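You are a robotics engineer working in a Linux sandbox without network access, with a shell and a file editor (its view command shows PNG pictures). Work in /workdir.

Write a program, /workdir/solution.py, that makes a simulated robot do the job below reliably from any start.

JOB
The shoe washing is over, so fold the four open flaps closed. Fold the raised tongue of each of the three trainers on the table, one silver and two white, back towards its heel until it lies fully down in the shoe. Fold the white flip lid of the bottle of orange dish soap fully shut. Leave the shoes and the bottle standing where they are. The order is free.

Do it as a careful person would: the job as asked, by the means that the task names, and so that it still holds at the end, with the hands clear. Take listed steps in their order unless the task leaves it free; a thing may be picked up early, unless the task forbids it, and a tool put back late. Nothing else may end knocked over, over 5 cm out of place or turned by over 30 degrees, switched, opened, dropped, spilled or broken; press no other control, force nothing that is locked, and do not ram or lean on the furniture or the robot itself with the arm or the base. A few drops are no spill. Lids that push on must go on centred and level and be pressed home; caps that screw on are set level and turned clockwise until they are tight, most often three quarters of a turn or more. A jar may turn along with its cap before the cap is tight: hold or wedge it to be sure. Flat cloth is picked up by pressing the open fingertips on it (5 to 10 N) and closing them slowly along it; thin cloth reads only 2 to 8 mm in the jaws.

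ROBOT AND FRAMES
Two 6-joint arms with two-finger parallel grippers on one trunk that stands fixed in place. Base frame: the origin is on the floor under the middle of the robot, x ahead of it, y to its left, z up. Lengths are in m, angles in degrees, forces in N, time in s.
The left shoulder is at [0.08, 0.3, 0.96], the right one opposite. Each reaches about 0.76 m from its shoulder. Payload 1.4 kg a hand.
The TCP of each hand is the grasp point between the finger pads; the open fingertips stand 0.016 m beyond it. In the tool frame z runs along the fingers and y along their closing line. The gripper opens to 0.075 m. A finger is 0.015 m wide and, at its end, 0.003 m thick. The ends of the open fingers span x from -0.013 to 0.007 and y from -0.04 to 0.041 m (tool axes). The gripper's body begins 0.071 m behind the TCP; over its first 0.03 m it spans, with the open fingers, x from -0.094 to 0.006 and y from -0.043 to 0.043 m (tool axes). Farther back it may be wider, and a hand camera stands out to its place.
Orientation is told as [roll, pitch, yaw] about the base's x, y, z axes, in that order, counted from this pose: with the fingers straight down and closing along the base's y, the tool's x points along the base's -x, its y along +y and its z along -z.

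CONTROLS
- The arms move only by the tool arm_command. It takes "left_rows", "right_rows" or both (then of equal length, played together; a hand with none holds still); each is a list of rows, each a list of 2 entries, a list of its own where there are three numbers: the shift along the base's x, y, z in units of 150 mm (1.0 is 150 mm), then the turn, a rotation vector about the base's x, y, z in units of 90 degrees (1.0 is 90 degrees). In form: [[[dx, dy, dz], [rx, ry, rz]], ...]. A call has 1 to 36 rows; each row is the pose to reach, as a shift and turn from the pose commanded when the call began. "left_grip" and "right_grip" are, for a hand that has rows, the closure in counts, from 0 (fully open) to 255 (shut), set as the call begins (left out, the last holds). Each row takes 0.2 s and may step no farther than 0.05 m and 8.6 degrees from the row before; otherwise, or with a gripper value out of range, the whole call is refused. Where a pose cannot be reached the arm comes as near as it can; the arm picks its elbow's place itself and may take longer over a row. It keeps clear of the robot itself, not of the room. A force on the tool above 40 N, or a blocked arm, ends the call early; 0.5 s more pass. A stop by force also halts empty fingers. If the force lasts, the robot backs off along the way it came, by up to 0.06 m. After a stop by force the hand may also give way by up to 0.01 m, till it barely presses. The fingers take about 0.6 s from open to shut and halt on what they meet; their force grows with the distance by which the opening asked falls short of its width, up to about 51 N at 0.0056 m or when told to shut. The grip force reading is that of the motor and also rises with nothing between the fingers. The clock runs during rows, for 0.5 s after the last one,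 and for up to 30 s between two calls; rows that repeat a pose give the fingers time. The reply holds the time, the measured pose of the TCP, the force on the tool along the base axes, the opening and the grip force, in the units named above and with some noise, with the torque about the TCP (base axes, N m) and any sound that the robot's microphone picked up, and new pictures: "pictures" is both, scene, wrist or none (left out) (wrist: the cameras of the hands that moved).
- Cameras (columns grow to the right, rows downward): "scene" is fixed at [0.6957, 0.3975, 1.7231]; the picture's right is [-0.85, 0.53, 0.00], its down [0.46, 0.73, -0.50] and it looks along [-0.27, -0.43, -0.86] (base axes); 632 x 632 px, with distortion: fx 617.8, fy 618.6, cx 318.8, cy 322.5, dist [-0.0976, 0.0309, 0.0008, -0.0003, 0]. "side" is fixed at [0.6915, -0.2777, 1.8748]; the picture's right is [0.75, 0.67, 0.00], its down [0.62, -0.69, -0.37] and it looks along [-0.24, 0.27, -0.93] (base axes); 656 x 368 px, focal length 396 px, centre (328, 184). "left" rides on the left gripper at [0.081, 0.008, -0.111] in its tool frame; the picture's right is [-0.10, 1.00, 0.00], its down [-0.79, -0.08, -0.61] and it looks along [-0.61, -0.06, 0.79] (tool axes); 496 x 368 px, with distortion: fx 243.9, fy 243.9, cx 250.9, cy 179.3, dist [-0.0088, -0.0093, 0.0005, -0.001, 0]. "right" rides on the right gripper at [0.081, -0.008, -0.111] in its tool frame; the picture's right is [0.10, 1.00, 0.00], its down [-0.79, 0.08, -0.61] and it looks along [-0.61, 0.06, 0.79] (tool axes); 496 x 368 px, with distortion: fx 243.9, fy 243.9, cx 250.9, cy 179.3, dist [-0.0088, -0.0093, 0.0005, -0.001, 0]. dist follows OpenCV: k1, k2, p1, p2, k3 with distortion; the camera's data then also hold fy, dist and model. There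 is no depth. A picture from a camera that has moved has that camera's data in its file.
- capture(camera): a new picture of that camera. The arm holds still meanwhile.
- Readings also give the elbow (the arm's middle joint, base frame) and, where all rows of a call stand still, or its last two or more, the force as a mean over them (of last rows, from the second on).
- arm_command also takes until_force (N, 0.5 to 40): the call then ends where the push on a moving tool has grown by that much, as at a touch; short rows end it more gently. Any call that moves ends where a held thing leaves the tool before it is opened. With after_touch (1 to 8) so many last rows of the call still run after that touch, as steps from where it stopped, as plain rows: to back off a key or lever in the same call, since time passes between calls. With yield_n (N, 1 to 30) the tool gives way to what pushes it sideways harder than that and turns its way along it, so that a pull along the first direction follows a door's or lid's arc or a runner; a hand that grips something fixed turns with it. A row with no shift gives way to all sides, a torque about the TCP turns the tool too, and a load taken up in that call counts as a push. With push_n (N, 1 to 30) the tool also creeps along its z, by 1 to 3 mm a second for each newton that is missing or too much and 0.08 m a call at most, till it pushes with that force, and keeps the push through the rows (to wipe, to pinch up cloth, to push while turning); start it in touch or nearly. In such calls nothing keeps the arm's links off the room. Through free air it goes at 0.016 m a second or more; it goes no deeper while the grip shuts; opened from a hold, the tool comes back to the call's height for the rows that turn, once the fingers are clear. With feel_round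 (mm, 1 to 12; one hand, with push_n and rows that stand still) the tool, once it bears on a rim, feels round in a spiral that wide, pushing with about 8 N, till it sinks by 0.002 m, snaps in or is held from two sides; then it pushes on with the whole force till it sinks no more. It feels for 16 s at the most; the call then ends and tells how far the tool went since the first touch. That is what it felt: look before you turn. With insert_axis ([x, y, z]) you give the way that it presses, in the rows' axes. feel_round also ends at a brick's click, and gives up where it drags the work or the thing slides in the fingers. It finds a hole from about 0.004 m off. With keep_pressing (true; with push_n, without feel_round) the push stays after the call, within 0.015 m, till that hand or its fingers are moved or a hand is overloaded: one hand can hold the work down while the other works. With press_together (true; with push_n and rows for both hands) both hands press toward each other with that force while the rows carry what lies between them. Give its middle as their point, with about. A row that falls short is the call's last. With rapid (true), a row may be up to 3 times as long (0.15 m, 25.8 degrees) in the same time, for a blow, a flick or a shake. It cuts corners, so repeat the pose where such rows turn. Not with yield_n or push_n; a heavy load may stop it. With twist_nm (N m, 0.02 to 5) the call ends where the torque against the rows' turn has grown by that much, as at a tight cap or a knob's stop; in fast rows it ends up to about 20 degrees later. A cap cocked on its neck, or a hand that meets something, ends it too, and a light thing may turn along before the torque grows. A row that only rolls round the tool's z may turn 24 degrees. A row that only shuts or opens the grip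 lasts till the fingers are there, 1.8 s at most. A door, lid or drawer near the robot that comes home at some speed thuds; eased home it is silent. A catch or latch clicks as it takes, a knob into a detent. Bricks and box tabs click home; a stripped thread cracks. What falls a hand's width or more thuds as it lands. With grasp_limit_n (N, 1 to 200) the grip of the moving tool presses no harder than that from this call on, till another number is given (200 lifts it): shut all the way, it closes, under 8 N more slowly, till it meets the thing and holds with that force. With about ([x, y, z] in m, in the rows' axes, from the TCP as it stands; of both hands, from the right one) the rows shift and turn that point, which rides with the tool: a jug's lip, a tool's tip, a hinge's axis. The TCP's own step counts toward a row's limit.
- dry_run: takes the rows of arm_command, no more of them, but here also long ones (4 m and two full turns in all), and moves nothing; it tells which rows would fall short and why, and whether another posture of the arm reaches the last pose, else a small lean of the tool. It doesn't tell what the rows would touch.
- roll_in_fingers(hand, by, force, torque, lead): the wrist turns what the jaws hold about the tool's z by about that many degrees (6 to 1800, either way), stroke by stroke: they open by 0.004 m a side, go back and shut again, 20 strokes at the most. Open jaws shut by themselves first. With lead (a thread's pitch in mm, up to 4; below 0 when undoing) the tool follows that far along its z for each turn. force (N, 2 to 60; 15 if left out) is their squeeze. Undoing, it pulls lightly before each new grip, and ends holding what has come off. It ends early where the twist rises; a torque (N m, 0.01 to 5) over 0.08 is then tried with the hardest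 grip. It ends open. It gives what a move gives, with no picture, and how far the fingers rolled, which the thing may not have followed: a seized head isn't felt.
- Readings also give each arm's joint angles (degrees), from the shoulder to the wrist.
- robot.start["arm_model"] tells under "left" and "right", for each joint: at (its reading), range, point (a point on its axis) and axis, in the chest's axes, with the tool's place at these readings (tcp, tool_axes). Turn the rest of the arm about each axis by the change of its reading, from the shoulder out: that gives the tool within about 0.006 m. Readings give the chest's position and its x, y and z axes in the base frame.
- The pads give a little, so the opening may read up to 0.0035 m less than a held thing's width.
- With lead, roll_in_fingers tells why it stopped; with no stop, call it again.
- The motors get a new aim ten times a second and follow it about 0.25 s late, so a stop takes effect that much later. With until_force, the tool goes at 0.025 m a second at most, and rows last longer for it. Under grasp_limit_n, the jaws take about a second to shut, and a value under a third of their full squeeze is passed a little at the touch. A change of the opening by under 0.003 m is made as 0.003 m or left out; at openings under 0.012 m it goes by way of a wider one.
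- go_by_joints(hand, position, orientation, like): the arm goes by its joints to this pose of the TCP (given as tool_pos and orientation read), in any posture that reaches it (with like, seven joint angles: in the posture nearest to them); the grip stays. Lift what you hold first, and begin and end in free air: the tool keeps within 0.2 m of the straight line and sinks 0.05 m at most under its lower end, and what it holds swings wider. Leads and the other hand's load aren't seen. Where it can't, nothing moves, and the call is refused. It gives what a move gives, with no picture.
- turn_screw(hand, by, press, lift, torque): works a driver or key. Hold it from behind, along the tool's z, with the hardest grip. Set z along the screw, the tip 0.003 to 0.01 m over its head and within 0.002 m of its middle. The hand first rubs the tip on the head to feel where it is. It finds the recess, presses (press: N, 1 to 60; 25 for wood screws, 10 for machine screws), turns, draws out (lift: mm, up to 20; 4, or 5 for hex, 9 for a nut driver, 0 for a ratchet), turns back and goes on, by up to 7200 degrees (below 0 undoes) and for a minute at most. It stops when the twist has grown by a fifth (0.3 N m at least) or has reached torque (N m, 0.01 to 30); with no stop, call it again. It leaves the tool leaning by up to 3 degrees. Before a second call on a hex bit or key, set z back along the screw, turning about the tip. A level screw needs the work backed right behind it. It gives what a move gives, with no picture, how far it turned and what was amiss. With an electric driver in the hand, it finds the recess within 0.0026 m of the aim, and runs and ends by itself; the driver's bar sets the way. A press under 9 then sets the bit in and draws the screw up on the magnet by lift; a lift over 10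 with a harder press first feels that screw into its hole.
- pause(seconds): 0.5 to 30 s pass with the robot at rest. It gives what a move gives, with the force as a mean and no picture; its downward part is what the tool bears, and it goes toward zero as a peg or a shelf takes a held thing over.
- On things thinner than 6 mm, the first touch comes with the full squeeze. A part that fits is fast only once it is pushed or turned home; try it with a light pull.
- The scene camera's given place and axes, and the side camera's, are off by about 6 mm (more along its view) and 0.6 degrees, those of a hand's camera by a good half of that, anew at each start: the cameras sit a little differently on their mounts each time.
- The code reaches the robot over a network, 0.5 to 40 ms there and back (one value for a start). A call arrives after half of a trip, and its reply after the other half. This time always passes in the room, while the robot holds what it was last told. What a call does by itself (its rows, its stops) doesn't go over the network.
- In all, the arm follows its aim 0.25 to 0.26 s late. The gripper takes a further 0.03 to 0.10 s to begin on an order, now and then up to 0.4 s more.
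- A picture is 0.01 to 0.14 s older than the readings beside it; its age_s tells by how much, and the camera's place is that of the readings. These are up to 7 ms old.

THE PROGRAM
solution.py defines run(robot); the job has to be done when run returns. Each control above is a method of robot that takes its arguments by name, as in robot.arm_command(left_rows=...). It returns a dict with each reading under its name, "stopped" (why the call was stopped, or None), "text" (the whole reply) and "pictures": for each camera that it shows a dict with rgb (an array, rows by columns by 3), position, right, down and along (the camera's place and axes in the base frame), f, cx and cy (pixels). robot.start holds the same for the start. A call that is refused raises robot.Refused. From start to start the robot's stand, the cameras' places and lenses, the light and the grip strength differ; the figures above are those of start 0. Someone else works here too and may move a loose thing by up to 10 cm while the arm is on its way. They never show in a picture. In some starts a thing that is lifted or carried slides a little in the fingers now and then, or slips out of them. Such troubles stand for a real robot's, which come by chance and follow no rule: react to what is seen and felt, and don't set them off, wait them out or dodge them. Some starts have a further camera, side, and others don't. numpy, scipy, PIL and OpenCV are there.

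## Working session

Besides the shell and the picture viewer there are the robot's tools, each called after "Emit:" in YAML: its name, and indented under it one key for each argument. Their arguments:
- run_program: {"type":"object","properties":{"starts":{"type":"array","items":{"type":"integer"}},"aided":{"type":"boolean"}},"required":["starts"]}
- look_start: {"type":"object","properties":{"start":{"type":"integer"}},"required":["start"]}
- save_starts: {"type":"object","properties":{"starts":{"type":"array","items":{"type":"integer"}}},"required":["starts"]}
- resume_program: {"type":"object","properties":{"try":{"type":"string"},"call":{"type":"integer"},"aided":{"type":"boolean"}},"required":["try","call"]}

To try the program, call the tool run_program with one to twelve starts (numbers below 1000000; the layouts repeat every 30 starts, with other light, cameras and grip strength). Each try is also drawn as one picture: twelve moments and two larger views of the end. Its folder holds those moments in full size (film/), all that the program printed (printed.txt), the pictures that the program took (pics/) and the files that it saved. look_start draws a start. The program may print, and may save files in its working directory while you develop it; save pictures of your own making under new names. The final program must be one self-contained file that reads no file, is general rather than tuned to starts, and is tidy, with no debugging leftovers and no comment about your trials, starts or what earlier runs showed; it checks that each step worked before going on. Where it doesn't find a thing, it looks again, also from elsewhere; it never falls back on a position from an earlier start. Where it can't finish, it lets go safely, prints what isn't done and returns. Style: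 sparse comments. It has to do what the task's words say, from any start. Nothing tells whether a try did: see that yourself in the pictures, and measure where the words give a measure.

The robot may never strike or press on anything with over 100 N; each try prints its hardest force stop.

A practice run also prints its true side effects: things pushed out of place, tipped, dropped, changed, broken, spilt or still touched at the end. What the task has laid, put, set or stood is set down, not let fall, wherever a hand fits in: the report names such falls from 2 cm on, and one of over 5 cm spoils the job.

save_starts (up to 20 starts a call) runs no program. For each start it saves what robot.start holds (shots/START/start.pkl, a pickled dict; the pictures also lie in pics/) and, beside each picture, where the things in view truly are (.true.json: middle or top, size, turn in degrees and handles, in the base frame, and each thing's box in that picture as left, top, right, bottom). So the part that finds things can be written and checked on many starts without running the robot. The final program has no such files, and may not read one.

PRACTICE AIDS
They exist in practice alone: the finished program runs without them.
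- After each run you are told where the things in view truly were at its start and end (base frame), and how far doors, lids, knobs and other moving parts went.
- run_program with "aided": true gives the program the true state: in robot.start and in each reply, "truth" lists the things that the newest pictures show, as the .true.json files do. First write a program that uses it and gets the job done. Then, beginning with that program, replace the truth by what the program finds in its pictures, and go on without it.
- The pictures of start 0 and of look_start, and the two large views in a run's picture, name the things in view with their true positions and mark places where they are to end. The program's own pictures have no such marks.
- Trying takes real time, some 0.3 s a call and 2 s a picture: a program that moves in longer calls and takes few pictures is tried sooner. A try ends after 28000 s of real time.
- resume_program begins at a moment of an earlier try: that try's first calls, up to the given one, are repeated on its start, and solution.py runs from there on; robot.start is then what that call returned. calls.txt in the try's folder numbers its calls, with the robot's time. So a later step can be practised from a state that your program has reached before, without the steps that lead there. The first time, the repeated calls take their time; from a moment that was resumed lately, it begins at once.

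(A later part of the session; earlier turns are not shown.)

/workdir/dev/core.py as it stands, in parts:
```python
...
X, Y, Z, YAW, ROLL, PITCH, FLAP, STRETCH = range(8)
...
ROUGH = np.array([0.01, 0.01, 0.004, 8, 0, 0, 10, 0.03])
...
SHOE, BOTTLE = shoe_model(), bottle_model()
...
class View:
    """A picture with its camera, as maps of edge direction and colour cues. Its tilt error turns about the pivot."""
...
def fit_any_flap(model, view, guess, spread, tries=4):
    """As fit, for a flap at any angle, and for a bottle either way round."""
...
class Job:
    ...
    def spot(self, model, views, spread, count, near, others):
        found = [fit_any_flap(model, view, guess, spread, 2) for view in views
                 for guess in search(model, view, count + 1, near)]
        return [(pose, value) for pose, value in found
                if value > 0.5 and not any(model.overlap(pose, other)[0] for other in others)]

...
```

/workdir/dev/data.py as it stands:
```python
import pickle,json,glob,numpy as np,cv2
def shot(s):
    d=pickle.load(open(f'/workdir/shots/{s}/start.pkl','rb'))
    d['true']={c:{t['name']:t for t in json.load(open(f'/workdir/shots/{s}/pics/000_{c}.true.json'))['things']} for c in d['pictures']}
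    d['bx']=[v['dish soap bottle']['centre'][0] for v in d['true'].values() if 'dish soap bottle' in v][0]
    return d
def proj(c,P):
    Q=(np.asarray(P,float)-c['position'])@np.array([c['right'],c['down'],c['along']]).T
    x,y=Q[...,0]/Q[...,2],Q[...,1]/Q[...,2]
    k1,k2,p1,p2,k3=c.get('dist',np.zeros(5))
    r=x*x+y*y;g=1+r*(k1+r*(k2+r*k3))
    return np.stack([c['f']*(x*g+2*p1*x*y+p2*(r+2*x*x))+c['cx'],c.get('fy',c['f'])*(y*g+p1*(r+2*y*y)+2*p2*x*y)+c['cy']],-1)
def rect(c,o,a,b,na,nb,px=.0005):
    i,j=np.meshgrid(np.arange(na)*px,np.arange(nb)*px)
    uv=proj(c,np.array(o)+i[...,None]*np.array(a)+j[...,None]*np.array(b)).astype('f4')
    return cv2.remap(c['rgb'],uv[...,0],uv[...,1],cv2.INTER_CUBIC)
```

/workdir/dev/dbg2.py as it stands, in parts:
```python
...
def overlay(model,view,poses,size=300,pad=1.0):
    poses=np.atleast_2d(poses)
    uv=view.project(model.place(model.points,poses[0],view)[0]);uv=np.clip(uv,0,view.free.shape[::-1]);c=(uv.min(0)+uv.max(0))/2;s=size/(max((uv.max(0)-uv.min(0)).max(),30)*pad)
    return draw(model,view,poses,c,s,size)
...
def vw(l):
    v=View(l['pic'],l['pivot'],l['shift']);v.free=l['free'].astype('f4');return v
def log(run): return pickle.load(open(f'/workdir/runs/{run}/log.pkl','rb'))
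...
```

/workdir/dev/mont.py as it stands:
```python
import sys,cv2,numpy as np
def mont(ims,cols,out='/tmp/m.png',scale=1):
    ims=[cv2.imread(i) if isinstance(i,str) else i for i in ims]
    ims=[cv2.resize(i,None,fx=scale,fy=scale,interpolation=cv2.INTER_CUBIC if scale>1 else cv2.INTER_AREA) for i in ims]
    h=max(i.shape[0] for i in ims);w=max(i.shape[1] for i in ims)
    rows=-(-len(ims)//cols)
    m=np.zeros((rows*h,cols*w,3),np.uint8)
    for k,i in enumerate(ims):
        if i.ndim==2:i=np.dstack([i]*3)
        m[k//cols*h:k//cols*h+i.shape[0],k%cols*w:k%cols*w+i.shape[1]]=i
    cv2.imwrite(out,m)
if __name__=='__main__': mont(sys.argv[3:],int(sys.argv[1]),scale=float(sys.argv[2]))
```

```bash
cd /workdir; sed -n 280,348p dev/core.py; cat runs/014_start7/log.txt; cat runs/014_start7/calls.txt | cut -c1-150 | tail -120
```

```text
            drift = (pose - guess) / np.maximum(spread, 1e-9)
            pose = pose + spread * np.linalg.solve(pull @ slope + np.eye(8), pull @ (edge @ offsets / mass) - drift)
    return pose


def fit(model, view, guess, spread, tries=4):
    """The pose near the guess that suits the picture best, and its rating."""
    samples = model.samples(guess, view)
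    if len(samples[0]) < 40:
        return guess, 0.0
    blur = float(np.clip(np.round(view.pixels(spread[X], guess) / 4), 1, 4))
    draws = np.random.default_rng(0).standard_normal((3000, 8)) * [1.2, 1.2, 1.2, 0.5, 0.7, 0.7, 0.7, 0]
    values = scores(model, view, guess + draws * spread, samples, blur) - 0.003 * (draws ** 2).sum(1)
    found = []
    for draw in draws[np.argsort(-values)[:tries]]:
        pose = refine(model, view, guess + draw * spread, guess, spread, (1.3 * blur + 1, 0.6 * blur + 1, 1.2))
        found.append((pose, rate(model, view, pose)))
    return max(found, key=lambda f: f[1] - 0.002 * (((f[0] - guess) / np.maximum(spread, 1e-9)) ** 2).sum())


def fit_any_flap(model, view, guess, spread, tries=4):
    """As fit, for a flap at any angle, and for a bottle either way round."""
    pose, _ = fit(model, view, guess, spread, tries)
    flips = (0, 180) if model is BOTTLE else (0,)
    stretches = model.stretches if spread[STRETCH] else [pose[STRETCH]]
    swung = [np.r_[pose[:3], pose[YAW] + flip, pose[ROLL:FLAP], angle, stretch]
             for flip in flips for angle in range(0, 121, 5) for stretch in stretches]
    best = max(swung, key=lambda p: rate(model, view, p) + rate_flap(model, view, p))
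    guess = np.r_[guess[:3], guess[YAW] + best[YAW] - pose[YAW], guess[ROLL:FLAP], best[FLAP:]]
    if abs(best - pose).max() > 15:
        best = fit(model, view, guess, spread, tries)[0]
    pose = refine(model, view, best, guess, spread, (2, 1.2))
    return pose, rate(model, view, pose)


def search(model, view, count, near=None):
    """The likeliest places for the model on the table, or within a hand's length of a pose."""
    half = 0.09 if near is None else 0.125
    middles = np.mgrid[0.38:0.8:0.19, -0.475:0.5:0.19].reshape(2, -1).T if near is None else [near[:2]]
    cell = np.pad(np.mgrid[-half:half + 0.005:0.012, -half:half + 0.005:0.012].reshape(2, -1).T, ((0, 0), (0, 6)))
    poses, values = [], []
    for x, y in middles:
        for yaw in model.yaws:
            middle = np.array([x, y, TABLE + model.hinge[2], yaw, 0, 0, 80, 1])
            if near is not None:
                middle[FLAP:] = near[FLAP:]
            blur = float(np.clip(np.round(view.pixels(0.005, middle)), 2, 4))
            poses.append(middle + cell)
            values.append(scores(model, view, poses[-1], model.samples(middle, view, 120, anywhere=True), blur))
    poses = np.vstack(poses)[np.argsort(-np.concatenate(values))]
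    found = []
    while len(poses) and len(found) < count:
        found.append(poses[0])
        poses = poses[~model.overlap(poses, poses[0])]
    return found


def lid_gap(view, pose):
    """How dark the seam under the lid is on the side away from its hinge: near 0 when it has snapped home."""
    facing = np.arctan2(*(view.position - pose[:3])[[Y, X]]) - np.radians(pose[YAW])
    around = np.linspace(-1.0, 1.0, 21) + facing
    around = np.sort(around[np.argsort(-np.cos(around))[:10]])
    around, height = np.meshgrid(around, np.linspace(0.242, 0.254, 25))
    points = np.c_[0.016 * np.cos(around.ravel()), 0.016 * np.sin(around.ravel()), height.ravel(), np.zeros(height.size)]
    grey = view.read(view.rgb.mean(2), BOTTLE.place(points, pose, view)).reshape(height.shape)
    return 1 - np.median(grey[4:-4].min(0) / np.minimum(grey[:6].max(0), grey[-6:].max(0)))


class Setback(Exception):
mount [-2.1, 1.8, -0.2]
mount [1.3, -1.4, 3.0]
spot 0 [489 279 967 -90.7 0.0 0.0 92.4 1.00] 0.79
spot 1 [489 279 966 -90.4 0.0 0.0 91.9 1.00] 0.81
spot 2 [489 279 967 -90.9 0.0 0.0 88.1 1.00] 0.83
posture left [ 0.59  0.   -0.81]
sight 3 l [498 289 971 -84.6 -2.5 -0.6 86.8 1.00] d [9 10 5 5.8 -2.5 -0.6 6.8 0.00] v0.81 true 88.0 t20 gap 0.01
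sight 4 l [499 284 971 -84.9 -2.7 -0.8 86.0 1.00] d [1 -5 0 -0.3 -0.2 -0.2 -0.7 0.00] v0.76 true 88.0 t28 gap 0.01
sight 5 l [501 281 971 -85.2 -2.6 -0.9 86.9 1.00] d [1 -3 -1 -0.3 0.0 -0.1 0.8 0.00] v0.49 true 88.0 t31 gap 0.02
  settle [3, 5, 7]/[3, 2, 3] [0, -1, -6]/[0, -3, -4] [-2, -1, -6]/[0, -2, 3] [1, -1, 3]/[2, -1, 9] [1, -1, 3]/[1, 0, 6] [1, 0, 1]/[0, 1, 3]
  lower: nose-point [2.5, -0.5, 1.3] lag [6.5, 0.5, 10.1] z/lag 14/2 14/4 9/3 8/5 5/5 2/5 2/8 1/10
sight 6 l [497 278 971 -85.2 -2.8 -0.4 6.0 1.00] d [-3 -3 0 -0.0 -0.2 0.5 -0.0 0.00] v0.41 true 6.1 t46 gap 0.43
  settle [3, 3, 26]/[4, 3, 27] [1, 2, -1]/[1, 0, 0] [1, 0, -2]/[0, -2, 1] [1, 0, -1]/[-1, -2, 4]
  lower: nose-point [0.5, -0.7, 1.8] lag [3.1, -1.7, 5.2] z/lag 10/-5 9/-3 5/-3 4/-1 2/-1 2/2 2/5
  press 12 tilt [-2.8 -0.4] crept [-1.7, 1.0, 0.6] False
  press 16 tilt [-2.8 -0.4] crept [-1.2, -0.3, 1.1] False
  settle [-4, 1, 0]/[-2, 0, 4] [0, 0, 6]/[1, -1, 5] [2, -1, 4]/[2, 0, -2] [0, 0, -3]/[0, 0, -6] [0, -1, -3]/[0, 0, -3] [-1, 0, -3]/[0, 1, 0]
  lower: nose-point [3.0, -0.0, 1.8] lag [2.3, -0.9, 6.0] z/lag 8/-3 8/0 9/4 4/2 2/3 2/6
  press 20 tilt [-2.8 -0.4] crept [-0.4, -0.3, 0.5] False
  press 24 tilt [-2.8 -0.4] crept [-0.1, -1.6, -0.0] False
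  REPLY stopped in row 15 (left hand): the force on the tool passed its limit at 40 N (the readings are from after the stop); the commanded pose is now the measured one click []
  press 28 tilt [-2.8 -0.4] crept [-1.8, -1.7, -4.8] True
SETBACK shut_lid the left arm was stopped
spot 7 [489 279 967 -90.5 0.0 0.0 7.1 0.99] 0.82
spot 8 [489 279 967 -90.6 0.0 0.0 9.9 1.00] 0.82
posture left [ 0.59  0.   -0.81]
sight 9 l [499 290 969 92.7 -2.3 -0.8 4.2 1.00] d [10 11 2 183.2 -2.3 -0.8 -75.8 0.00] v0.84 true -0.0 t95 gap 0.00
sight 10 l [501 284 969 92.9 -2.6 -0.9 4.0 1.00] d [2 -6 0 0.2 -0.3 -0.1 -0.3 0.00] v0.72 true -0.0 t103 gap 0.01
sight 11 l [499 279 970 93.0 -2.8 -1.0 3.9 1.00] d [-2 -5 1 0.1 -0.2 -0.0 -0.1 0.00] v0.43 true -0.0 t107 gap 0.00
  settle [-8, 4, 10]/[1, 3, 25] [0, 1, 10]/[9, -1, 15] [0, -1, -2]/[9, -2, 5] [0, 0, -2]/[10, -1, 7] [-1, 0, -2]/[10, -1, 9] [1, 0, 0]/[11, 0, 11]
  lower: nose-point [4.9, 0.0, -0.6] lag [-1.7, -0.4, -1.5] z/lag 11/-10 11/-7 8/-8 4/-8 2/-8 -1/-8 -1/-5 -1/-2
  press 12 tilt [-2.8 -1. ] crept [-1.3, -0.1, -0.3] False
  press 16 tilt [-2.8 -1. ] crept [0.4, 0.1, -0.2] False
  settle [-1, 0, -11]/[4, 0, 0] [-5, 1, -7]/[5, 0, 11] [0, 0, 9]/[11, -1, 18] [0, 0, 3]/[10, 0, 9] [-1, 0, -3]/[10, -1, 7] [-1, 0, -3]/[11, 0, 9]
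  lower: nose-point [0.8, -0.2, -1.0] lag [-6.2, 0.4, -3.2] z/lag 8/-12 8/-9 7/-7 4/-7 -1/-9 -1/-6 -1/-3
  press 20 tilt [-2.8 -1. ] crept [2.7, 0.2, 0.1] False
  press 24 tilt [-2.8 -1. ] crept [1.8, -0.1, 0.8] False
  settle [-2, 0, -12]/[5, 0, 1] [-4, 0, -3]/[8, 0, 12] [1, 0, 5]/[11, 0, 15] [1, 0, 3]/[11, 0, 10] [-1, 0, -2]/[10, 0, 7] [-1, 0, -2]/[11, 0, 9]
  lower: nose-point [5.8, 0.2, -0.5] lag [-3.9, 0.2, -2.7] z/lag 9/-11 9/-8 8/-6 4/-8 1/-7 -1/-6 -0/-3
  press 28 tilt [-2.8 -1. ] crept [0.8, -0.8, -0.3] False
  settle [2, -1, -11]/[7, -1, 0] [-6, 0, -9]/[4, 0, 11] [1, 0, 12]/[10, 0, 20] [0, -1, 0]/[9, 0, 9]
  lower: nose-point [4.0, 0.3, -0.7] lag [-0.9, -0.8, 0.6] z/lag 11/-9 9/-8 6/-8 3/-7 -0/-8 -1/-5 -0/-2 -1/1
  press 32 tilt [-2.8 -1. ] crept [-2.3, 1.2, 0.2] False
  REPLY stopped in row 23 (left hand): the arm was blocked (hand on something outside); the commanded pose is now the measured one None []
  press 36 tilt [-2.8 -1. ] crept [8.1, -1.1, 0.4] False
SETBACK shut_lid the left arm was stopped
spot 12 [489 279 967 -90.5 0.0 0.0 10.5 0.99] 0.83
spot 13 [489 279 967 -90.5 0.0 0.0 10.3 0.99] 0.82
posture left [ 0.59  0.   -0.81]
sight 14 l [498 291 969 -86.8 -2.2 -0.9 1.7 1.00] d [10 12 2 3.6 -2.2 -0.9 -78.3 0.00] v0.85 true -0.0 t190 gap 0.00
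sight 15 l [501 284 970 93.3 -2.4 -1.0 4.4 1.00] d [2 -7 0 180.1 -0.3 -0.1 2.6 0.00] v0.77 true -0.0 t198 gap 0.00
sight 16 l [499 279 970 93.1 -2.7 -0.9 3.4 1.00] d [-2 -5 1 -0.2 -0.2 0.1 -0.9 0.00] v0.52 true -0.0 t203 gap 0.00
  settle [-16, 6, 7]/[-1, 6, 26] [-4, 1, 3]/[16, 0, 19] [-1, -1, 0]/[20, -1, 16]
  lower: nose-point [3.0, 0.3, -1.2] lag [-11.5, -0.7, -7.2] z/lag 11/-16 11/-13 9/-12 3/-15 -1/-16 -1/-13 -2/-11 -1/-7
  press 12 tilt [-2.7 -0.9] crept [2.9, 0.3, 0.6] False
MOVED dish soap bottle [0.5, 0.28, 0.843] [0.496, 0.28, 0.844] 90.0 90.0
MOVED dish soap bottle [0.496, 0.28, 0.844] [0.502, 0.28, 0.844] 90.0 90.0
  settle [-4, 1, -11]/[6, 1, 0] [-8, 0, -3]/[10, 0, 12] [1, -1, 0]/[17, 0, 15]
  lower: nose-point [4.1, -0.8, -1.2] lag [-9.2, -1.3, -6.0] z/lag 11/-15 11/-11 9/-11 4/-13 0/-14 -1/-12 -1/-9 -1/-6
  press 16 tilt [-2.7 -0.9] crept [-2.0, 2.4, -0.1] False
  press 20 tilt [-2.7 -0.9] crept [-0.3, 0.3, -0.1] False
  press 24 tilt [-2.7 -0.9] crept [-0.6, -2.5, 0.2] False
  press 28 tilt [-2.7 -0.9] crept [-0.4, 0.9, 0.4] False
  press 32 tilt [-2.7 -0.9] crept [0.4, 0.8, -0.2] False
  press 36 tilt [-2.7 -0.9] crept [-0.0, -0.2, -0.3] False
sight 17 l [497 280 970 93.3 -2.7 -1.0 2.4 1.00] d [-2 0 0 0.2 -0.0 -0.1 0.4 0.00] v0.51 true -0.0 t258 gap 0.00
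46 65.9 s arm_command
47 66.6 s arm_command
48 67.3 s arm_command
49 68.0 s arm_command
50 68.7 s arm_command
51 69.5 s arm_command
52 70.2 s arm_command
53 70.9 s arm_command
54 75.4 s arm_command
55 80.5 s arm_command
56 84.0 s arm_command
57 85.1 s arm_command
58 88.6 s arm_command
59 88.6 s capture
60 92.7 s dry_run
61 94.6 s arm_command
62 94.6 s capture
63 98.5 s capture
64 102.6 s arm_command
65 102.6 s capture
66 106.7 s arm_command
67 106.7 s capture
68 109.4 s arm_command
69 110.3 s arm_command
70 111.3 s arm_command
71 112.0 s arm_command
72 112.7 s arm_command
73 113.4 s arm_command
74 114.1 s arm_command
75 114.8 s arm_command
76 115.5 s arm_command
77 116.3 s arm_command
78 117.0 s arm_command
79 117.7 s arm_command
80 118.6 s arm_command
81 121.9 s arm_command
82 125.8 s arm_command
83 126.8 s arm_command
84 127.7 s arm_command
85 128.4 s arm_command
86 129.1 s arm_command
87 129.8 s arm_command
88 130.5 s arm_command
89 131.2 s arm_command
90 131.9 s arm_command
91 132.7 s arm_command
92 133.4 s arm_command
93 134.1 s arm_command
94 134.8 s arm_command
95 139.3 s arm_command
96 144.4 s arm_command
97 145.3 s arm_command
98 146.3 s arm_command
99 147.0 s arm_command
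100 147.7 s arm_command
101 148.4 s arm_command
102 149.1 s arm_command
103 149.8 s arm_command
104 150.6 s arm_command
105 151.3 s arm_command
106 152.0 s arm_command
107 152.7 s arm_command
108 153.4 s arm_command
109 159.1 s arm_command
110 160.0 s arm_command
111 160.9 s arm_command
112 161.9 s arm_command
113 162.8 s arm_command
114 163.5 s arm_command
115 164.2 s arm_command
116 164.9 s arm_command
117 165.6 s arm_command
118 166.3 s arm_command
119 167.1 s arm_command
120 168.0 s arm_command
121 174.3 s arm_command
122 179.3 s arm_command
123 180.6 s arm_command
124 183.9 s arm_command
125 183.9 s capture
126 187.9 s dry_run
127 189.8 s arm_command
128 189.8 s capture
129 193.7 s capture
130 198.2 s arm_command
131 198.2 s capture
132 202.7 s arm_command
133 202.7 s capture
134 205.8 s arm_command
135 206.7 s arm_command
136 207.4 s arm_command
137 208.1 s arm_command
138 208.8 s arm_command
139 209.5 s arm_command
140 210.2 s arm_command
141 210.9 s arm_command
142 211.7 s arm_command
143 212.4 s arm_command
144 215.7 s arm_command
145 216.6 s arm_command
146 217.5 s arm_command
147 218.2 s arm_command
148 219.0 s arm_command
149 219.7 s arm_command
150 220.4 s arm_command
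151 221.1 s arm_command
152 221.8 s arm_command
153 222.5 s arm_command
154 223.2 s arm_command
155 227.2 s arm_command
156 231.7 s arm_command
157 236.8 s arm_command
158 242.5 s arm_command
159 248.8 s arm_command
160 255.8 s arm_command
161 256.7 s arm_command
162 257.6 s arm_command
163 257.6 s capture
164 258.9 s arm_command
165 262.0 s arm_command
```

```bash
cd /workdir; for s in 2 23 5 6 15; do echo == $s; grep -v '^spot\|^mount' runs/014_start$s/log.txt | cut -c1-220; done; cat dev/dbg2.py
```

```text
== 2
posture left [ 0.59  0.   -0.81]
sight 3 l [545 280 980 -89.1 1.9 -3.2 86.0 1.00] d [-7 -4 11 -3.9 1.9 -3.2 6.0 0.00] v0.75 true 88.0 t20 gap 0.03
sight 4 l [546 279 980 -89.1 1.6 -3.6 88.4 1.00] d [1 -1 -0 -0.0 -0.3 -0.4 2.3 0.00] v0.74 true 88.0 t27 gap 0.01
sight 5 l [546 280 981 -89.2 1.4 -4.0 87.5 1.00] d [-0 1 1 -0.1 -0.2 -0.4 -0.9 0.00] v0.58 true 88.0 t30 gap 0.02
  settle [3, -1, -6]/[3, -2, 2] [0, -1, -2]/[0, -1, 8] [1, -1, 2]/[0, 0, 10] [0, 0, 3]/[-1, 1, 8] [-1, 0, 0]/[-1, 1, 5]
  lower: nose-point [0.7, 0.6, -0.6] lag [3.7, -0.2, 7.7] z/lag 14/-2 10/-3 7/-3 3/-3 1/-3 -0/-1 -0/2 -0/5 -1/8
sight 6 l [546 277 981 -89.6 0.7 -4.1 5.9 1.00] d [-0 -3 0 -0.4 -0.7 -0.1 -0.1 0.00] v0.43 true 6.1 t46 gap 0.47
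  settle [0, 5, 30]/[1, 5, 27] [0, 0, -9]/[1, 0, -3] [0, 0, 0]/[0, 0, 6]
  lower: nose-point [3.1, -0.7, -0.1] lag [4.7, -0.9, 4.1] z/lag 11/-6 11/-2 5/-6 1/-6 0/-5 -0/-2 -0/1 -0/4
  press 12 tilt [ 0.7 -4.1] crept [-2.3, 1.2, 0.6] False
  press 16 tilt [ 0.7 -4.1] crept [0.7, -0.7, 4.3] False
  settle [3, 0, 9]/[1, 0, 6] [-1, 0, -8]/[-1, 0, -3] [-1, 1, -1]/[0, 0, 5]
  lower: nose-point [0.4, -0.3, -0.1] lag [1.6, 0.5, 1.5] z/lag 10/-6 10/-3 10/-0 4/-3 1/-3 0/-1 -0/2
  press 20 tilt [ 0.7 -4.1] crept [-0.2, 0.7, 0.5] False
  press 24 tilt [ 0.7 -4.1] crept [-0.1, 0.8, 6.1] False
  settle [1, 2, 9]/[0, 1, 8] [-1, 1, -2]/[-1, -1, -2] [-1, 0, -3]/[0, -2, 1] [0, -1, 0]/[1, -2, 4]
  lower: nose-point [1.5, -0.7, 0.4] lag [3.0, -0.4, 3.9] z/lag 11/-4 11/-0 10/1 5/-1 2/-1 0/1 0/4
  REPLY None click []
  press 28 tilt [ 0.7 -4.1] crept [-1.1, -1.3, -3.1] True
sight 7 l [546 280 982 -89.9 0.5 -4.3 2.3 1.00] d [-1 3 1 -0.3 -0.2 -0.3 0.3 0.00] v0.37 true -0.0 t95 gap 0.02
== 23
  REPLY None None ['left hand out of reach, approached as far as the arm can: row 3 (row 3: joint 4 at its end (1 is at the shoulder); short by 0.007 m and 0.0 degrees)']
posture left [ 0.59  0.   -0.81]
sight 4 l [500 284 978 -89.2 -0.9 -4.0 84.3 1.00] d [1 -0 11 0.9 -0.9 -4.0 4.3 0.00] v0.81 true 88.0 t33 gap 0.01
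sight 5 l [500 281 979 -88.3 -1.3 -3.9 85.7 1.00] d [0 -3 2 0.9 -0.4 0.1 1.4 0.00] v0.80 true 88.0 t40 gap 0.02
sight 6 l [500 280 980 -87.8 -1.3 -4.2 86.8 1.00] d [-0 -1 1 0.5 0.0 -0.3 1.1 0.00] v0.64 true 88.0 t44 gap 0.02
  settle [3, 0, 2]/[5, 0, 9] [1, 0, -4]/[1, 0, 7] [0, 0, -3]/[0, 0, 11] [0, 0, -1]/[0, 1, 14]
  lower: nose-point [2.6, 0.1, 0.9] lag [6.1, -0.4, -0.5] z/lag 16/-9 15/-7 11/-8 8/-9 4/-10 1/-9 1/-6 1/-3 1/-0
sight 7 l [497 276 980 -88.1 -1.8 -4.2 6.1 1.00] d [-3 -4 0 -0.3 -0.6 0.0 0.1 0.00] v0.49 true 6.1 t58 gap 0.45
  settle [2, 4, 12]/[2, 4, 21] [1, 0, 0]/[0, 0, 9]
  lower: nose-point [2.3, -0.2, 1.1] lag [5.3, -1.1, -1.1] z/lag 11/-9 9/-9 4/-10 1/-10 1/-7 1/-4 1/-1
  press 12 tilt [-1.8 -4.2] crept [-0.1, 0.6, 0.1] False
  press 16 tilt [-1.8 -4.2] crept [-0.9, 0.4, -0.2] False
  press 20 tilt [-1.8 -4.2] crept [1.0, -0.4, 0.4] False
  REPLY None click []
  press 24 tilt [-1.8 -4.2] crept [-1.9, -2.0, -1.6] True
sight 8 l [497 279 980 -88.2 -2.0 -4.4 2.7 1.00] d [-0 3 0 -0.1 -0.2 -0.2 0.7 0.00] v0.44 true -0.0 t84 gap 0.02
== 5
posture left [ 0.59  0.   -0.81]
sight 3 l [542 273 969 -90.2 -0.4 -0.1 86.9 1.00] d [-5 -10 1 -0.4 -0.4 -0.1 6.9 0.00] v0.83 true 88.0 t20 gap 0.03
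sight 4 l [544 278 969 -90.3 -0.4 -0.1 86.0 1.00] d [2 5 -0 -0.1 0.0 -0.1 -0.8 0.00] v0.73 true 88.0 t27 gap 0.03
sight 5 l [545 283 970 -90.6 -0.5 -0.3 87.0 1.00] d [1 6 1 -0.3 -0.1 -0.2 1.0 0.00] v0.44 true 88.0 t30 gap 0.01
  settle [4, -7, 1]/[3, -6, 2] [0, 1, -5]/[0, 1, 1] [-1, 1, -4]/[-1, 1, 6] [1, 1, 4]/[0, 0, 10] [0, 0, 1]/[-1, -1, 6]
  lower: nose-point [2.4, -0.2, -0.1] lag [4.7, 0.2, 6.3] z/lag 11/-4 9/-3 6/-3 3/-3 1/-2 0/1 -0/3 -0/6
sight 6 l [546 281 969 -91.0 -0.5 0.1 5.9 1.00] d [2 -2 -0 -0.4 -0.0 0.4 -0.1 0.00] v0.41 true 6.1 t44 gap 0.54
  settle [-2, 3, 31]/[-1, 3, 27] [1, 0, -1]/[1, 0, -3]
  lower: nose-point [2.1, -0.3, -0.0] lag [6.1, -0.1, 10.4] z/lag 10/3 7/2 2/0 0/2 -0/4 0/7 -0/10
  press 12 tilt [-0.5  0.1] crept [3.3, -0.3, 0.5] False
  settle [5, 0, 4]/[5, -1, 1] [1, 0, -5]/[1, -1, -3] [-1, 1, -5]/[0, 0, 2] [0, 0, 3]/[1, -1, 7] [0, 0, 3]/[1, -1, 5] [0, 0, 0]/[0, -1, 2]
  lower: nose-point [1.7, -0.5, 0.3] lag [3.6, 0.3, 5.4] z/lag 11/-2 8/-2 5/-2 2/-2 0/-1 0/2 0/5
  press 16 tilt [-0.5  0.1] crept [0.6, 0.0, 0.4] False
  REPLY None click []
  press 20 tilt [-0.5  0.1] crept [-1.6, -1.8, -3.2] True
sight 7 l [546 282 969 -91.0 -0.4 0.3 3.3 1.00] d [-0 1 -1 0.0 0.1 0.2 1.3 0.00] v0.30 true -0.0 t75 gap 0.03
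== 6
posture left [ 0.59  0.   -0.81]
sight 3 l [597 282 974 274.7 0.8 -1.6 88.0 1.00] d [-0 18 9 165.8 0.8 -1.6 8.0 0.00] v0.75 true 88.0 t21 gap 0.02
sight 4 l [598 281 975 273.6 0.7 -1.9 86.5 1.00] d [1 -1 0 -1.2 -0.1 -0.3 -1.4 0.00] v0.70 true 88.0 t29 gap 0.02
sight 5 l [599 280 976 272.3 0.8 -2.4 87.2 1.00] d [1 -1 1 -1.3 0.1 -0.5 0.7 0.00] v0.61 true 88.0 t32 gap 0.02
  settle [0, 2, -11]/[1, 1, -2] [2, 0, 10]/[1, -1, 9] [-1, -1, -10]/[-1, -1, -1] [1, -1, 11]/[0, 0, 9] [-2, 0, -10]/[-1, 0, -2] [2, 1, 14]/[2, 1, 8]
  lower: nose-point [1.1, 1.2, -1.2] lag [2.6, 4.8, 3.5] z/lag -0/-4 -1/-2 -1/1 -1/4
sight 6 l [597 278 975 272.1 0.6 -2.5 5.8 1.00] d [-2 -2 -1 -0.2 -0.2 -0.1 -0.2 0.00] v0.39 true 6.1 t45 gap 0.47
  settle [0, 2, 28]/[1, 2, 24] [1, 1, -8]/[1, 0, -4] [0, 1, 0]/[0, 0, 4]
  lower: nose-point [1.6, -0.4, -0.4] lag [3.8, 1.0, 5.3] z/lag 11/-4 11/-2 4/-6 0/-6 0/-3 0/0 -0/3 -0/5
  press 12 tilt [ 0.6 -2.5] crept [1.1, -0.0, 0.7] False
  press 16 tilt [ 0.6 -2.5] crept [0.0, -0.1, 0.1] False
  REPLY None click []
  press 20 tilt [ 0.6 -2.5] crept [-1.0, -0.9, -1.5] True
sight 7 l [597 281 976 272.0 0.6 -2.7 3.1 1.00] d [-0 3 0 -0.2 0.0 -0.3 1.1 0.00] v0.54 true -0.0 t68 gap 0.02
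== 15
posture left [ 0.59  0.   -0.81]
sight 3 l [595 283 972 272.2 -0.1 -1.3 86.4 1.00] d [1 -26 4 3.3 -0.1 -1.3 6.4 0.00] v0.82 true 88.0 t20 gap 0.01
sight 4 l [596 282 973 272.4 -0.6 -1.2 86.4 1.00] d [1 -1 1 0.3 -0.5 0.1 -0.0 0.00] v0.77 true 88.0 t28 gap 0.02
sight 5 l [597 282 974 271.8 -0.6 -1.6 86.7 1.00] d [0 1 1 -0.6 0.0 -0.4 0.3 0.00] v0.58 true 88.0 t31 gap 0.03
  settle [3, -2, -10]/[4, 0, 1] [1, 0, 3]/[1, 2, 11] [-2, 0, 1]/[-1, 2, 8] [-1, 0, 1]/[1, 2, 7] [-1, 0, 1]/[2, 1, 6] [0, 1, 4]/[3, 1, 5]
  lower: nose-point [1.0, -0.2, 0.8] lag [4.2, -0.5, 7.8] z/lag 8/-3 4/-4 2/-3 1/-1 1/2 1/5 1/8
sight 6 l [596 279 973 271.9 -0.7 -1.2 5.9 1.00] d [-1 -3 -0 0.1 -0.1 0.4 -0.1 0.00] v0.42 true 6.1 t46 gap 0.47
  settle [0, 4, 30]/[0, 5, 26] [1, 1, -9]/[0, 0, -5] [-2, 1, -5]/[-1, -1, 5] [1, 0, 13]/[0, -2, 10] [0, -1, -7]/[0, -2, -4] [-1, 0, -1]/[0, -1, 4]
  lower: nose-point [1.7, 0.6, 1.4] lag [2.5, -0.2, 4.7] z/lag 10/-5 10/-2 9/1 3/-3 1/-1 1/2 1/5
  press 12 tilt [-0.7 -1.2] crept [1.5, -0.4, 4.7] False
  settle [4, 1, 12]/[3, 0, 7] [1, 0, -8]/[-1, 0, -5] [-2, 0, -3]/[-1, -1, 2] [0, 0, 8]/[0, 0, 6] [0, 0, 0]/[0, 0, -3]
  lower: nose-point [2.9, 0.7, 1.4] lag [6.8, 1.2, 11.2] z/lag 11/2 6/0 2/-0 2/2 1/5 1/8 1/11
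  press 16 tilt [-0.7 -1.2] crept [1.3, -0.9, 0.0] False
  settle [3, 0, 5]/[4, 0, 2] [1, 0, -4]/[1, 0, -3] [0, 0, -5]/[0, 0, 2] [0, 0, 1]/[-1, 0, 7]
  lower: nose-point [1.1, -0.3, 2.0] lag [2.0, -0.6, 2.3] z/lag 12/-5 12/-2 10/-2 4/-4 2/-4 2/-1 2/2
  REPLY None click []
  press 20 tilt [-0.7 -1.2] crept [0.1, -0.3, 1.7] True
sight 7 l [597 282 973 271.8 -0.9 -1.7 2.4 1.00] d [0 3 0 -0.1 -0.2 -0.5 0.4 0.00] v0.41 true -0.0 t88 gap 0.02
import sys,pickle,json,time
sys.path.insert(0,'/workdir/dev')
from core import *
from data import shot,proj
from mont import mont
cv2.setNumThreads(1)
def draw(model,view,poses,c,s,size):
    A=np.array([[s,0,size/2-s*c[0]],[0,s,size/2-s*c[1]]])
    im=cv2.warpAffine(view.picture['rgb'][...,::-1].copy(),A,(size,size),flags=cv2.INTER_CUBIC)
    for p,col in zip(np.atleast_2d(poses),[(0,0,255),(255,255,0)]):
        P,W=model.samples(p,view,400)
        if len(P):
          for q in view.project(model.place(P[abs(W[:,:2]).sum(1)>0],p,view)[0]): cv2.circle(im,tuple(np.round(A@[*q,1]).astype(int)),0 if size<350 else 1,col,-1)
    return im
def overlay(model,view,poses,size=300,pad=1.0):
    poses=np.atleast_2d(poses)
    uv=view.project(model.place(model.points,poses[0],view)[0]);uv=np.clip(uv,0,view.free.shape[::-1]);c=(uv.min(0)+uv.max(0))/2;s=size/(max((uv.max(0)-uv.min(0)).max(),30)*pad)
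    return draw(model,view,poses,c,s,size)
def true_shoes(bx): return [np.array([bx-.036,y,TABLE+.057,0,0,0,a,s]) for y,a,s in zip((.1,-.1,-.3),(70,70,100),(1,1,1.2))]
def true_bottle(bx,a=88): return np.array([bx,.28,.968,-90,0,0,a,1])
def from_truth(t):
    u=np.cross([0,0,1],t['axis'])
    return np.array([*(t['pivot']+u*(.019 if 'lid' in t['name'] else 0)),np.degrees(np.arctan2(u[1],u[0])),0,0,t['now'],1.2 if 'silver' in t['name'] else 1.])
def vw(l):
    v=View(l['pic'],l['pivot'],l['shift']);v.free=l['free'].astype('f4');return v
def log(run): return pickle.load(open(f'/workdir/runs/{run}/log.pkl','rb'))
def capshot(v,pose,size=300,s=None):
    c=v.project(BOTTLE.place(np.array([[0,0,.25,0]]),pose,v)[0])[0];return draw(BOTTLE,v,pose,c,s or size/v.pixels(.1,pose),size)
```

```bash
cd /workdir; grep -h -v '^mount' runs/013_start23/log.txt | cut -c1-200 | head -40; cat > dev/t4.py <<'E'
from dbg2 import *
rng=np.random.default_rng(0)
for run in ('013_start2','013_start23','013_start28','013_start3'):
    L=[l for l in log(run) if l['kind']=='sight']
    for l in L:
        m=SHOE if l['model']=='S' else BOTTLE
        if m is BOTTLE and l is not L[6]: continue
        v=vw(l);out=[]
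        for d in (.03,.05,.08,.1):
            a=rng.uniform(0,6.28);g=l['guess']+np.r_[d*np.cos(a),d*np.sin(a),np.zeros(6)]
            p,val=fit_any_flap(m,v,g,l['spread'],6)
            out.append('%.2f(e%.0f f%.0f)'%(val,1000*np.linalg.norm((p-l['pose'])[:3]),p[FLAP]))
        print(run,l['model'],'%.2f f%.0f'%(l['value'],l['pose'][FLAP]),*out)
E
cd dev; OMP_NUM_THREADS=1 python3 t4.py
```

```text
spot 0 [457 88 778 3.0 0.0 0.0 59.0 1.00] 1.10 [457 -106 778 -0.8 0.0 0.0 68.6 1.20] 1.02 [463 -309 778 -0.3 0.0 0.0 100.7 1.20] 1.01 [465 -287 777 1.3 0.0 0.0 102.4 1.00] 0.72 [464 -85 776 -3.5 0.0 0
spot 1 [456 88 778 3.1 0.0 0.0 60.0 1.20] 1.09 [463 108 775 -2.2 0.0 0.0 70.7 0.99] 0.65
spot 2 [457 88 778 2.9 0.0 0.0 58.9 1.00] 1.10 [463 108 775 -2.5 0.0 0.0 70.6 1.00] 0.65
posture left [ 0.77  0.   -0.64]
sight 3 l [461 79 781 4.6 -2.9 0.4 44.5 1.01] d [5 -8 3 1.5 -2.9 0.4 -15.5 -0.19] v0.59 true 70.0 t35 
  REPLY None thud []
  lower: nose-point [3.3, -0.5, 7.6] lag [0.8, 0.4, 18.5] z/lag 23/4 17/3 12/2 9/4 8/9 7/13 8/18
  press 8 [529.0, 84.6, 835.7] False
sight 4 l [462 79 782 4.8 -3.0 0.4 3.8 1.01] d [1 -1 2 0.2 -0.1 0.0 3.8 0.00] v0.58 true -0.0 t60 
spot 5 [456 -106 778 -1.2 0.0 0.0 68.6 1.00] 1.01 [466 -83 778 -4.2 0.0 0.0 70.7 0.99] 0.68
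spot 6 [457 -106 778 -1.0 0.0 0.0 68.9 1.20] 1.00 [464 -86 776 -3.2 0.0 0.0 70.4 0.99] 0.64
posture right [ 0.77 -0.   -0.64]
sight 7 r [468 -98 783 -0.5 -0.5 2.6 76.2 1.00] d [12 7 5 0.7 -0.5 2.6 7.6 -0.00] v0.55 true 70.0 t76 
  lower: nose-point [0.8, 0.3, -3.7] lag [3.7, 2.0, 16.1] z/lag 21/1 16/1 12/2 8/3 7/7 2/7 -2/7 -3/12 -4/16
  press 8 [535.7, -99.0, 826.7] False
sight 8 r [468 -97 783 -0.4 -0.9 2.5 4.7 1.00] d [-0 1 1 0.1 -0.4 -0.0 4.7 0.00] v0.65 true -0.0 t103 
spot 9 [463 -310 777 -0.2 0.0 0.0 100.9 1.19] 1.01 [466 -288 777 1.1 0.0 0.0 102.9 1.00] 0.74
spot 10 [463 -310 777 -0.3 0.0 0.0 100.6 1.20] 1.01 [465 -289 776 1.2 0.0 0.0 104.2 1.18] 0.70
posture right [ 0.77 -0.   -0.64]
sight 11 r [467 -298 773 1.1 -1.4 1.6 99.3 1.21] d [4 12 -4 1.3 -1.4 1.6 -1.6 0.01] v0.61 true 100.1 t118 
  lower: nose-point [4.3, 0.3, -1.4] lag [6.6, -0.6, 13.1] z/lag 21/-0 15/-0 11/1 6/1 3/2 -0/4 -1/8 -1/13
  press 8 [537.4, -296.6, 818.8] False
sight 12 r [466 -300 772 2.0 -1.2 1.3 1.1 1.21] d [-1 -2 -1 0.9 0.2 -0.2 1.1 0.00] v0.68 true -0.0 t144 
spot 13 [499 273 966 86.4 0.0 0.0 -7.0 0.99] 0.86
spot 14 [499 273 966 86.5 0.0 0.0 -7.1 0.99] 0.86
spot 15 [499 273 966 86.9 0.0 0.0 -7.2 0.99] 0.86 [499 284 966 270.1 0.0 0.0 84.1 1.00] 0.76
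posture left [ 0.59  0.   -0.81]
sight 16 l [499 282 979 268.4 -1.5 -3.8 1.5 1.00] d [-0 9 13 181.9 -1.5 -3.8 -78.5 0.00] v0.82 true 88.0 t170 gap 0.01
sight 17 l [499 277 979 269.1 -2.0 -3.7 1.1 1.00] d [-1 -4 -0 0.7 -0.6 0.1 -0.4 0.00] v0.72 true 88.0 t182 gap 0.01
  settle: err [0.9, -0.9, -0.0] lag [-4.3, 0.2, -1.2]
sight 18 l [498 277 979 269.7 -2.1 -3.7 1.9 1.00] d [-0 -1 1 0.6 -0.1 -0.1 0.8 0.00] v0.44 true 88.0 t184 gap 0.02
  settle: err [0.1, -0.3, 1.9] lag [0.6, -1.6, -3.7]
  lower: nose-point [0.4, -0.1, -11.2] lag [-0.0, -0.5, -2.7] z/lag 9/-4 6/-4 3/-3 1/-2 -2/-3 -5/-3 -8/-3 -11/-3
SETBACK shut_lid nothing was felt under the fingertip
spot 19 [499 273 966 86.4 0.0 0.0 -6.9 0.99] 0.86 [499 284 966 270.1 0.0 0.0 84.0 1.00] 0.77
spot 20 [499 273 966 86.8 0.0 0.0 -1.8 0.99] 0.85
posture left [ 0.59  0.   -0.81]
sight 21 l [500 282 978 268.6 -1.5 -3.7 80.7 1.00] d [0 9 12 182.2 -1.5 -3.7 0.7 0.00] v0.85 true 88.0 t208 gap 0.01
sight 22 l [501 282 978 270.4 -1.6 -3.9 83.7 1.00] d [1 -0 0 1.8 -0.1 -0.2 3.1 0.00] v0.81 true 88.0 t220 gap 0.02
sight 23 l [500 281 979 271.4 -1.5 -4.1 85.6 1.00] d [-1 -1 1 1.0 0.1 -0.2 1.8 0.00] v0.61 true 88.0 t222 gap 0.03
013_start2 S 0.69 f100 0.69(e13 f92) 0.69(e8 f93) 0.64(e33 f92) 0.57(e51 f96)
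013_start2 S 0.72 f6 0.65(e19 f5) 0.66(e40 f11) 0.14(e76 f118) 0.08(e89 f126)
013_start2 S 0.57 f75 0.56(e1 f75) 0.57(e4 f72) 0.19(e89 f132) 0.42(e49 f96)
013_start2 S 0.63 f5 0.59(e6 f7) 0.47(e46 f-1) -0.03(e75 f119) 0.02(e90 f6)
013_start2 S 0.59 f72 0.58(e3 f72) 0.57(e19 f64) 0.39(e130 f122) 0.08(e151 f68)
013_start2 S 0.66 f5 0.59(e16 f15) 0.15(e50 f106) 0.13(e76 f5) 0.11(e84 f4)
013_start2 B 0.78 f84 0.79(e2 f84) 0.78(e5 f80) 0.74(e14 f80) 0.70(e33 f75)
013_start23 S 0.59 f44 0.58(e1 f44) 0.52(e17 f24) 0.49(e16 f3) 0.19(e156 f66)
013_start23 S 0.58 f4 0.57(e8 f6) 0.24(e53 f117) 0.32(e75 f110) 0.18(e104 f-5)
013_start23 S 0.55 f76 0.49(e17 f70) 0.55(e2 f78) 0.54(e5 f77) 0.33(e71 f110)
013_start23 S 0.65 f5 0.60(e12 f1) 0.28(e29 f123) 0.01(e71 f1) 0.09(e120 f21)
013_start23 S 0.61 f99 0.63(e3 f100) 0.59(e15 f95) 0.61(e1 f99) 0.30(e83 f115)
013_start23 S 0.68 f1 0.65(e16 f5) 0.36(e35 f105) 0.07(e67 f114) 0.07(e89 f106)
013_start23 B 0.82 f2 0.84(e3 f80) 0.83(e5 f1) 0.16(e84 f80) 0.20(e131 f-0)
013_start28 S 0.55 f31 0.53(e2 f43) 0.55(e3 f33) 0.44(e158 f82) 0.43(e39 f70)
013_start28 S 0.54 f5 0.47(e17 f-0) 0.06(e49 f-1) 0.06(e83 f5) 0.04(e92 f119)
013_start28 S 0.59 f100 0.61(e2 f100) 0.52(e19 f91) 0.59(e2 f100) 0.52(e27 f91)
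013_start28 S 0.66 f0 0.64(e6 f-1) 0.61(e40 f6) 0.19(e72 f117) 0.12(e108 f30)
013_start28 S 0.51 f77 0.51(e2 f77) 0.49(e2 f77) 0.18(e105 f63) 0.04(e96 f70)
013_start28 S 0.54 f4 0.49(e12 f-0) 0.46(e42 f16) 0.02(e78 f95) 0.09(e89 f120)
013_start28 B 0.80 f85 0.79(e1 f85) 0.80(e5 f85) 0.10(e104 f67) 0.32(e80 f2)
013_start3 S 0.53 f75 0.50(e18 f65) 0.52(e1 f75) 0.27(e151 f100) 0.41(e42 f76)
013_start3 S 0.55 f4 0.51(e14 f6) 0.19(e51 f103) 0.15(e72 f16) 0.17(e92 f2)
013_start3 S 0.79 f99 0.79(e4 f98) 0.77(e6 f82) 0.77(e18 f94) 0.75(e25 f92)
013_start3 S 0.77 f5 0.74(e11 f5) 0.70(e43 f10) 0.20(e67 f109) 0.11(e82 f118)
013_start3 S 0.64 f80 0.58(e14 f71) 0.64(e0 f79) 0.28(e130 f-6) 0.48(e44 f72)
013_start3 S 0.68 f5 0.68(e3 f5) 0.54(e30 f4) 0.33(e64 f113) 0.01(e105 f-1)
013_start3 B 0.84 f86 0.82(e4 f86) 0.84(e1 f87) 0.43(e61 f13) 0.79(e15 f97)
```

```bash
cd /workdir; grep -c thud runs/013_*/log.txt; cat > dev/t5.py <<'E'
from dbg2 import *
ims=[]
for run in ('013_start23','013_start28','013_start2'):
    L=[l for l in log(run) if l['kind']=='sight']
    for l in (L[0],L[2]):
        ims.append(overlay(SHOE,vw(l),l['pose'],400,1.3));print(run,l['truth']['now'],l['pose'][FLAP])
cv2.imwrite('/tmp/m.png',np.vstack([np.hstack(ims[0::2]),np.hstack(ims[1::2])]))
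E
cd dev; OMP_NUM_THREADS=1 python3 t5.py
```

```text
runs/013_start2/log.txt:1
runs/013_start23/log.txt:1
runs/013_start28/log.txt:1
runs/013_start3/log.txt:1
013_start23 70.0 44.46896807574861
013_start23 70.0 76.20454517838222
013_start28 70.0 31.096968404493428
013_start28 100.1 100.12767430628502
013_start2 100.1 100.46064350716084
013_start2 70.0 75.12722713513791
```

View /tmp/m.png

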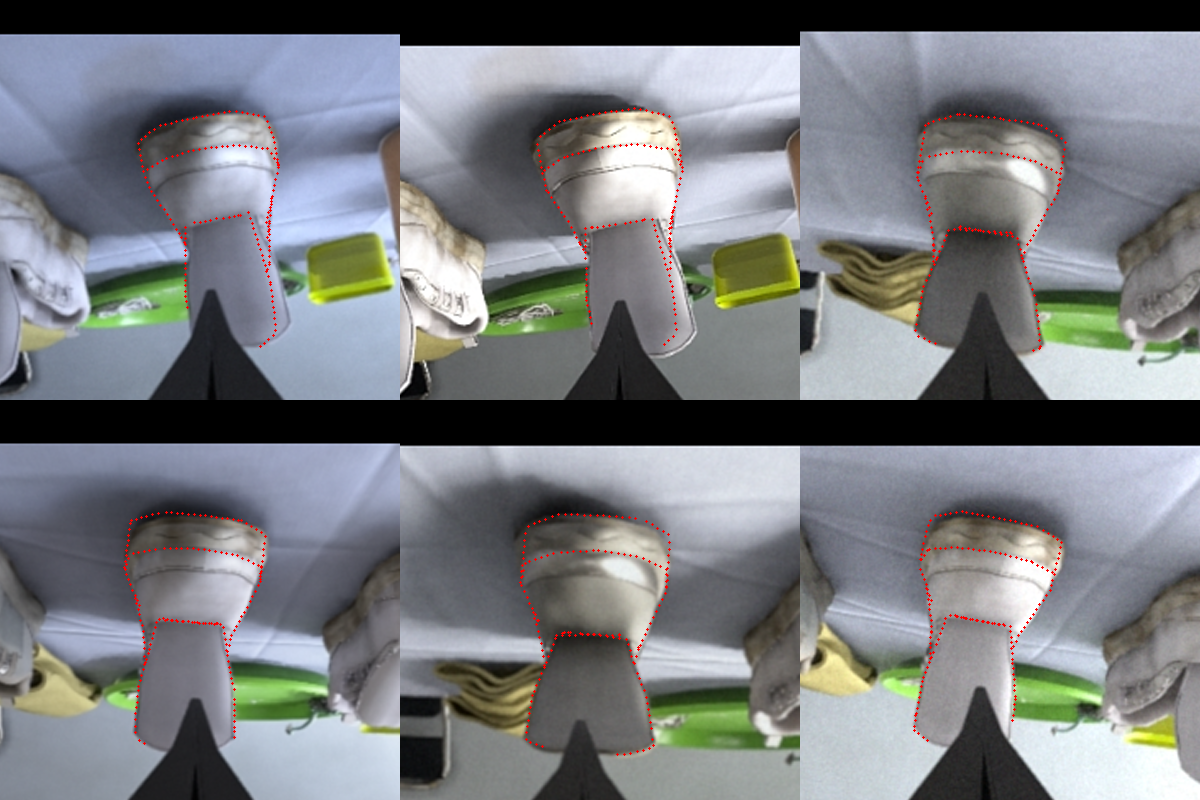

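```bash
cd /workdir; for r in 013_start2 013_start28 013_start3; do grep -B1 -A3 thud runs/$r/log.txt | cut -c1-170; echo; done; ls runs/013_start2 runs/013_start2/film | head -40
```

```text
sight 7 r [514 -93 786 -0.5 5.1 3.3 75.1 1.00] d [7 6 11 0.1 5.1 3.3 -19.3 -0.00] v0.57 true 70.0 t76 
  REPLY None thud []
  lower: nose-point [3.0, 0.9, 0.5] lag [8.7, 3.8, 20.1] z/lag 24/4 20/4 13/3 10/4 7/6 4/8 1/11 1/15 1/20
  press 8 [582.6, -92.7, 834.1] False
sight 8 r [511 -90 787 -1.1 5.4 3.2 5.3 1.00] d [-3 3 2 -0.6 0.3 -0.1 5.3 0.00] v0.63 true -0.0 t103 

sight 11 r [516 -95 774 0.5 -1.2 3.1 76.6 1.00] d [10 8 -2 1.1 -1.2 3.1 5.2 -0.00] v0.51 true 70.0 t116 
  REPLY None thud []
  lower: nose-point [3.6, 0.9, 3.8] lag [4.3, 2.4, 20.3] z/lag 22/3 16/3 12/4 7/3 4/6 4/10 4/15 4/20
  press 8 [582.3, -94.7, 822.2] False
sight 12 r [517 -91 776 1.2 -1.5 3.2 4.2 1.00] d [1 4 1 0.7 -0.4 0.1 4.2 0.00] v0.54 true -0.0 t143 

sight 7 r [569 -300 777 -0.3 -0.8 0.8 99.4 1.21] d [10 11 -0 -0.4 -0.8 0.8 -2.0 0.01] v0.79 true 100.1 t75 
  REPLY None thud []
  lower: nose-point [3.4, 0.0, 2.5] lag [4.4, -1.1, 18.8] z/lag 23/4 17/3 11/2 8/4 3/4 3/9 3/14 2/19
  press 8 [638.7, -301.1, 827.7] False
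sight 8 r [569 -303 779 0.8 -0.8 0.4 5.0 1.21] d [-0 -3 2 1.1 0.1 -0.4 5.0 0.00] v0.77 true -0.0 t101 

runs/013_start2:
calls.txt
film
film.png
log.pkl
log.txt
pics
printed.txt
solution.py

runs/013_start2/film:
00_0s.png
01_30s.png
02_47s.png
03_72s.png
04_89s.png
05_109s.png
06_133s.png
07_162s.png
08_184s.png
09_235s.png
10_259s.png
11_313s.png
```

```bash
cd /workdir; cat > dev/t6.py <<'E'
from dbg2 import *
for run in ('013_start2','013_start23','013_start28','013_start3'):
    L=log(run);sp=[l for l in L if l['kind']=='spot' and l['model']=='B'][0];s0=L[0]
    shoes=[l['pose'].copy() for l in L if l['kind']=='sight' and l['model']=='S'][1::2]
    for name,l in (('open',s0),('shut',sp)):
      for pic in l['pics']:
        v=View(pic);out=[]
        for k,p in enumerate(shoes):
            p[ROLL:FLAP]=0
            f=Job.spot(None,SHOE,[v],ROUGH,1,p,shoes[:k]+shoes[k+1:])
            out.append(' '.join('%.2f/f%.0f/d%.0f'%(val,q[FLAP],1000*np.linalg.norm((q-p)[:2])) for q,val in f))
        print(run,name,pic['rgb'].shape[0],' | '.join(out))
E
cd dev; OMP_NUM_THREADS=1 python3 t6.py
```

```text
013_start2 open 632 0.93/f101/d2 | 1.02/f70/d7 | 1.06/f71/d22
013_start2 open 368 1.20/f115/d8 | 1.12/f68/d11 | 1.06/f70/d18
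013_start2 shut 632 0.81/f-4/d4 | 0.92/f3/d4 | 0.97/f2/d20
013_start2 shut 368 0.84/f-1/d10 | 0.85/f13/d11 | 0.84/f12/d14
013_start23 open 632 0.64/f71/d29 | 0.64/f66/d13 | 0.70/f104/d12
013_start23 open 368 1.10/f60/d11 | 1.02/f69/d14 | 1.01/f109/d11
013_start23 shut 632 0.52/f2/d31 | 0.61/f4/d15 | 0.64/f1/d12
013_start23 shut 368 0.80/f-3/d8 | 0.69/f110/d11 | 0.59/f3/d10
013_start28 open 632 0.64/f49/d23 | 0.75/f98/d6 | 0.68/f68/d6
013_start28 open 368 1.11/f70/d16 | 1.11/f101/d16 | 1.07/f68/d16
013_start28 shut 632 0.55/f5/d13 | 0.60/f3/d7 | 0.55/f3/d5
013_start28 shut 368 0.84/f-0/d11 | 0.77/f3/d14 | 0.80/f0/d14
013_start3 open 632 0.67/f72/d25 | 0.83/f98/d12 | 0.67/f72/d12
013_start3 open 368 1.12/f71/d16 | 1.11/f102/d14 | 1.03/f71/d15
013_start3 shut 632 0.63/f5/d17 | 0.60/f1/d9 | 0.54/f3/d7
013_start3 shut 368 0.85/f-0/d18 | 0.84/f2/d11 | 0.82/f11/d14
```

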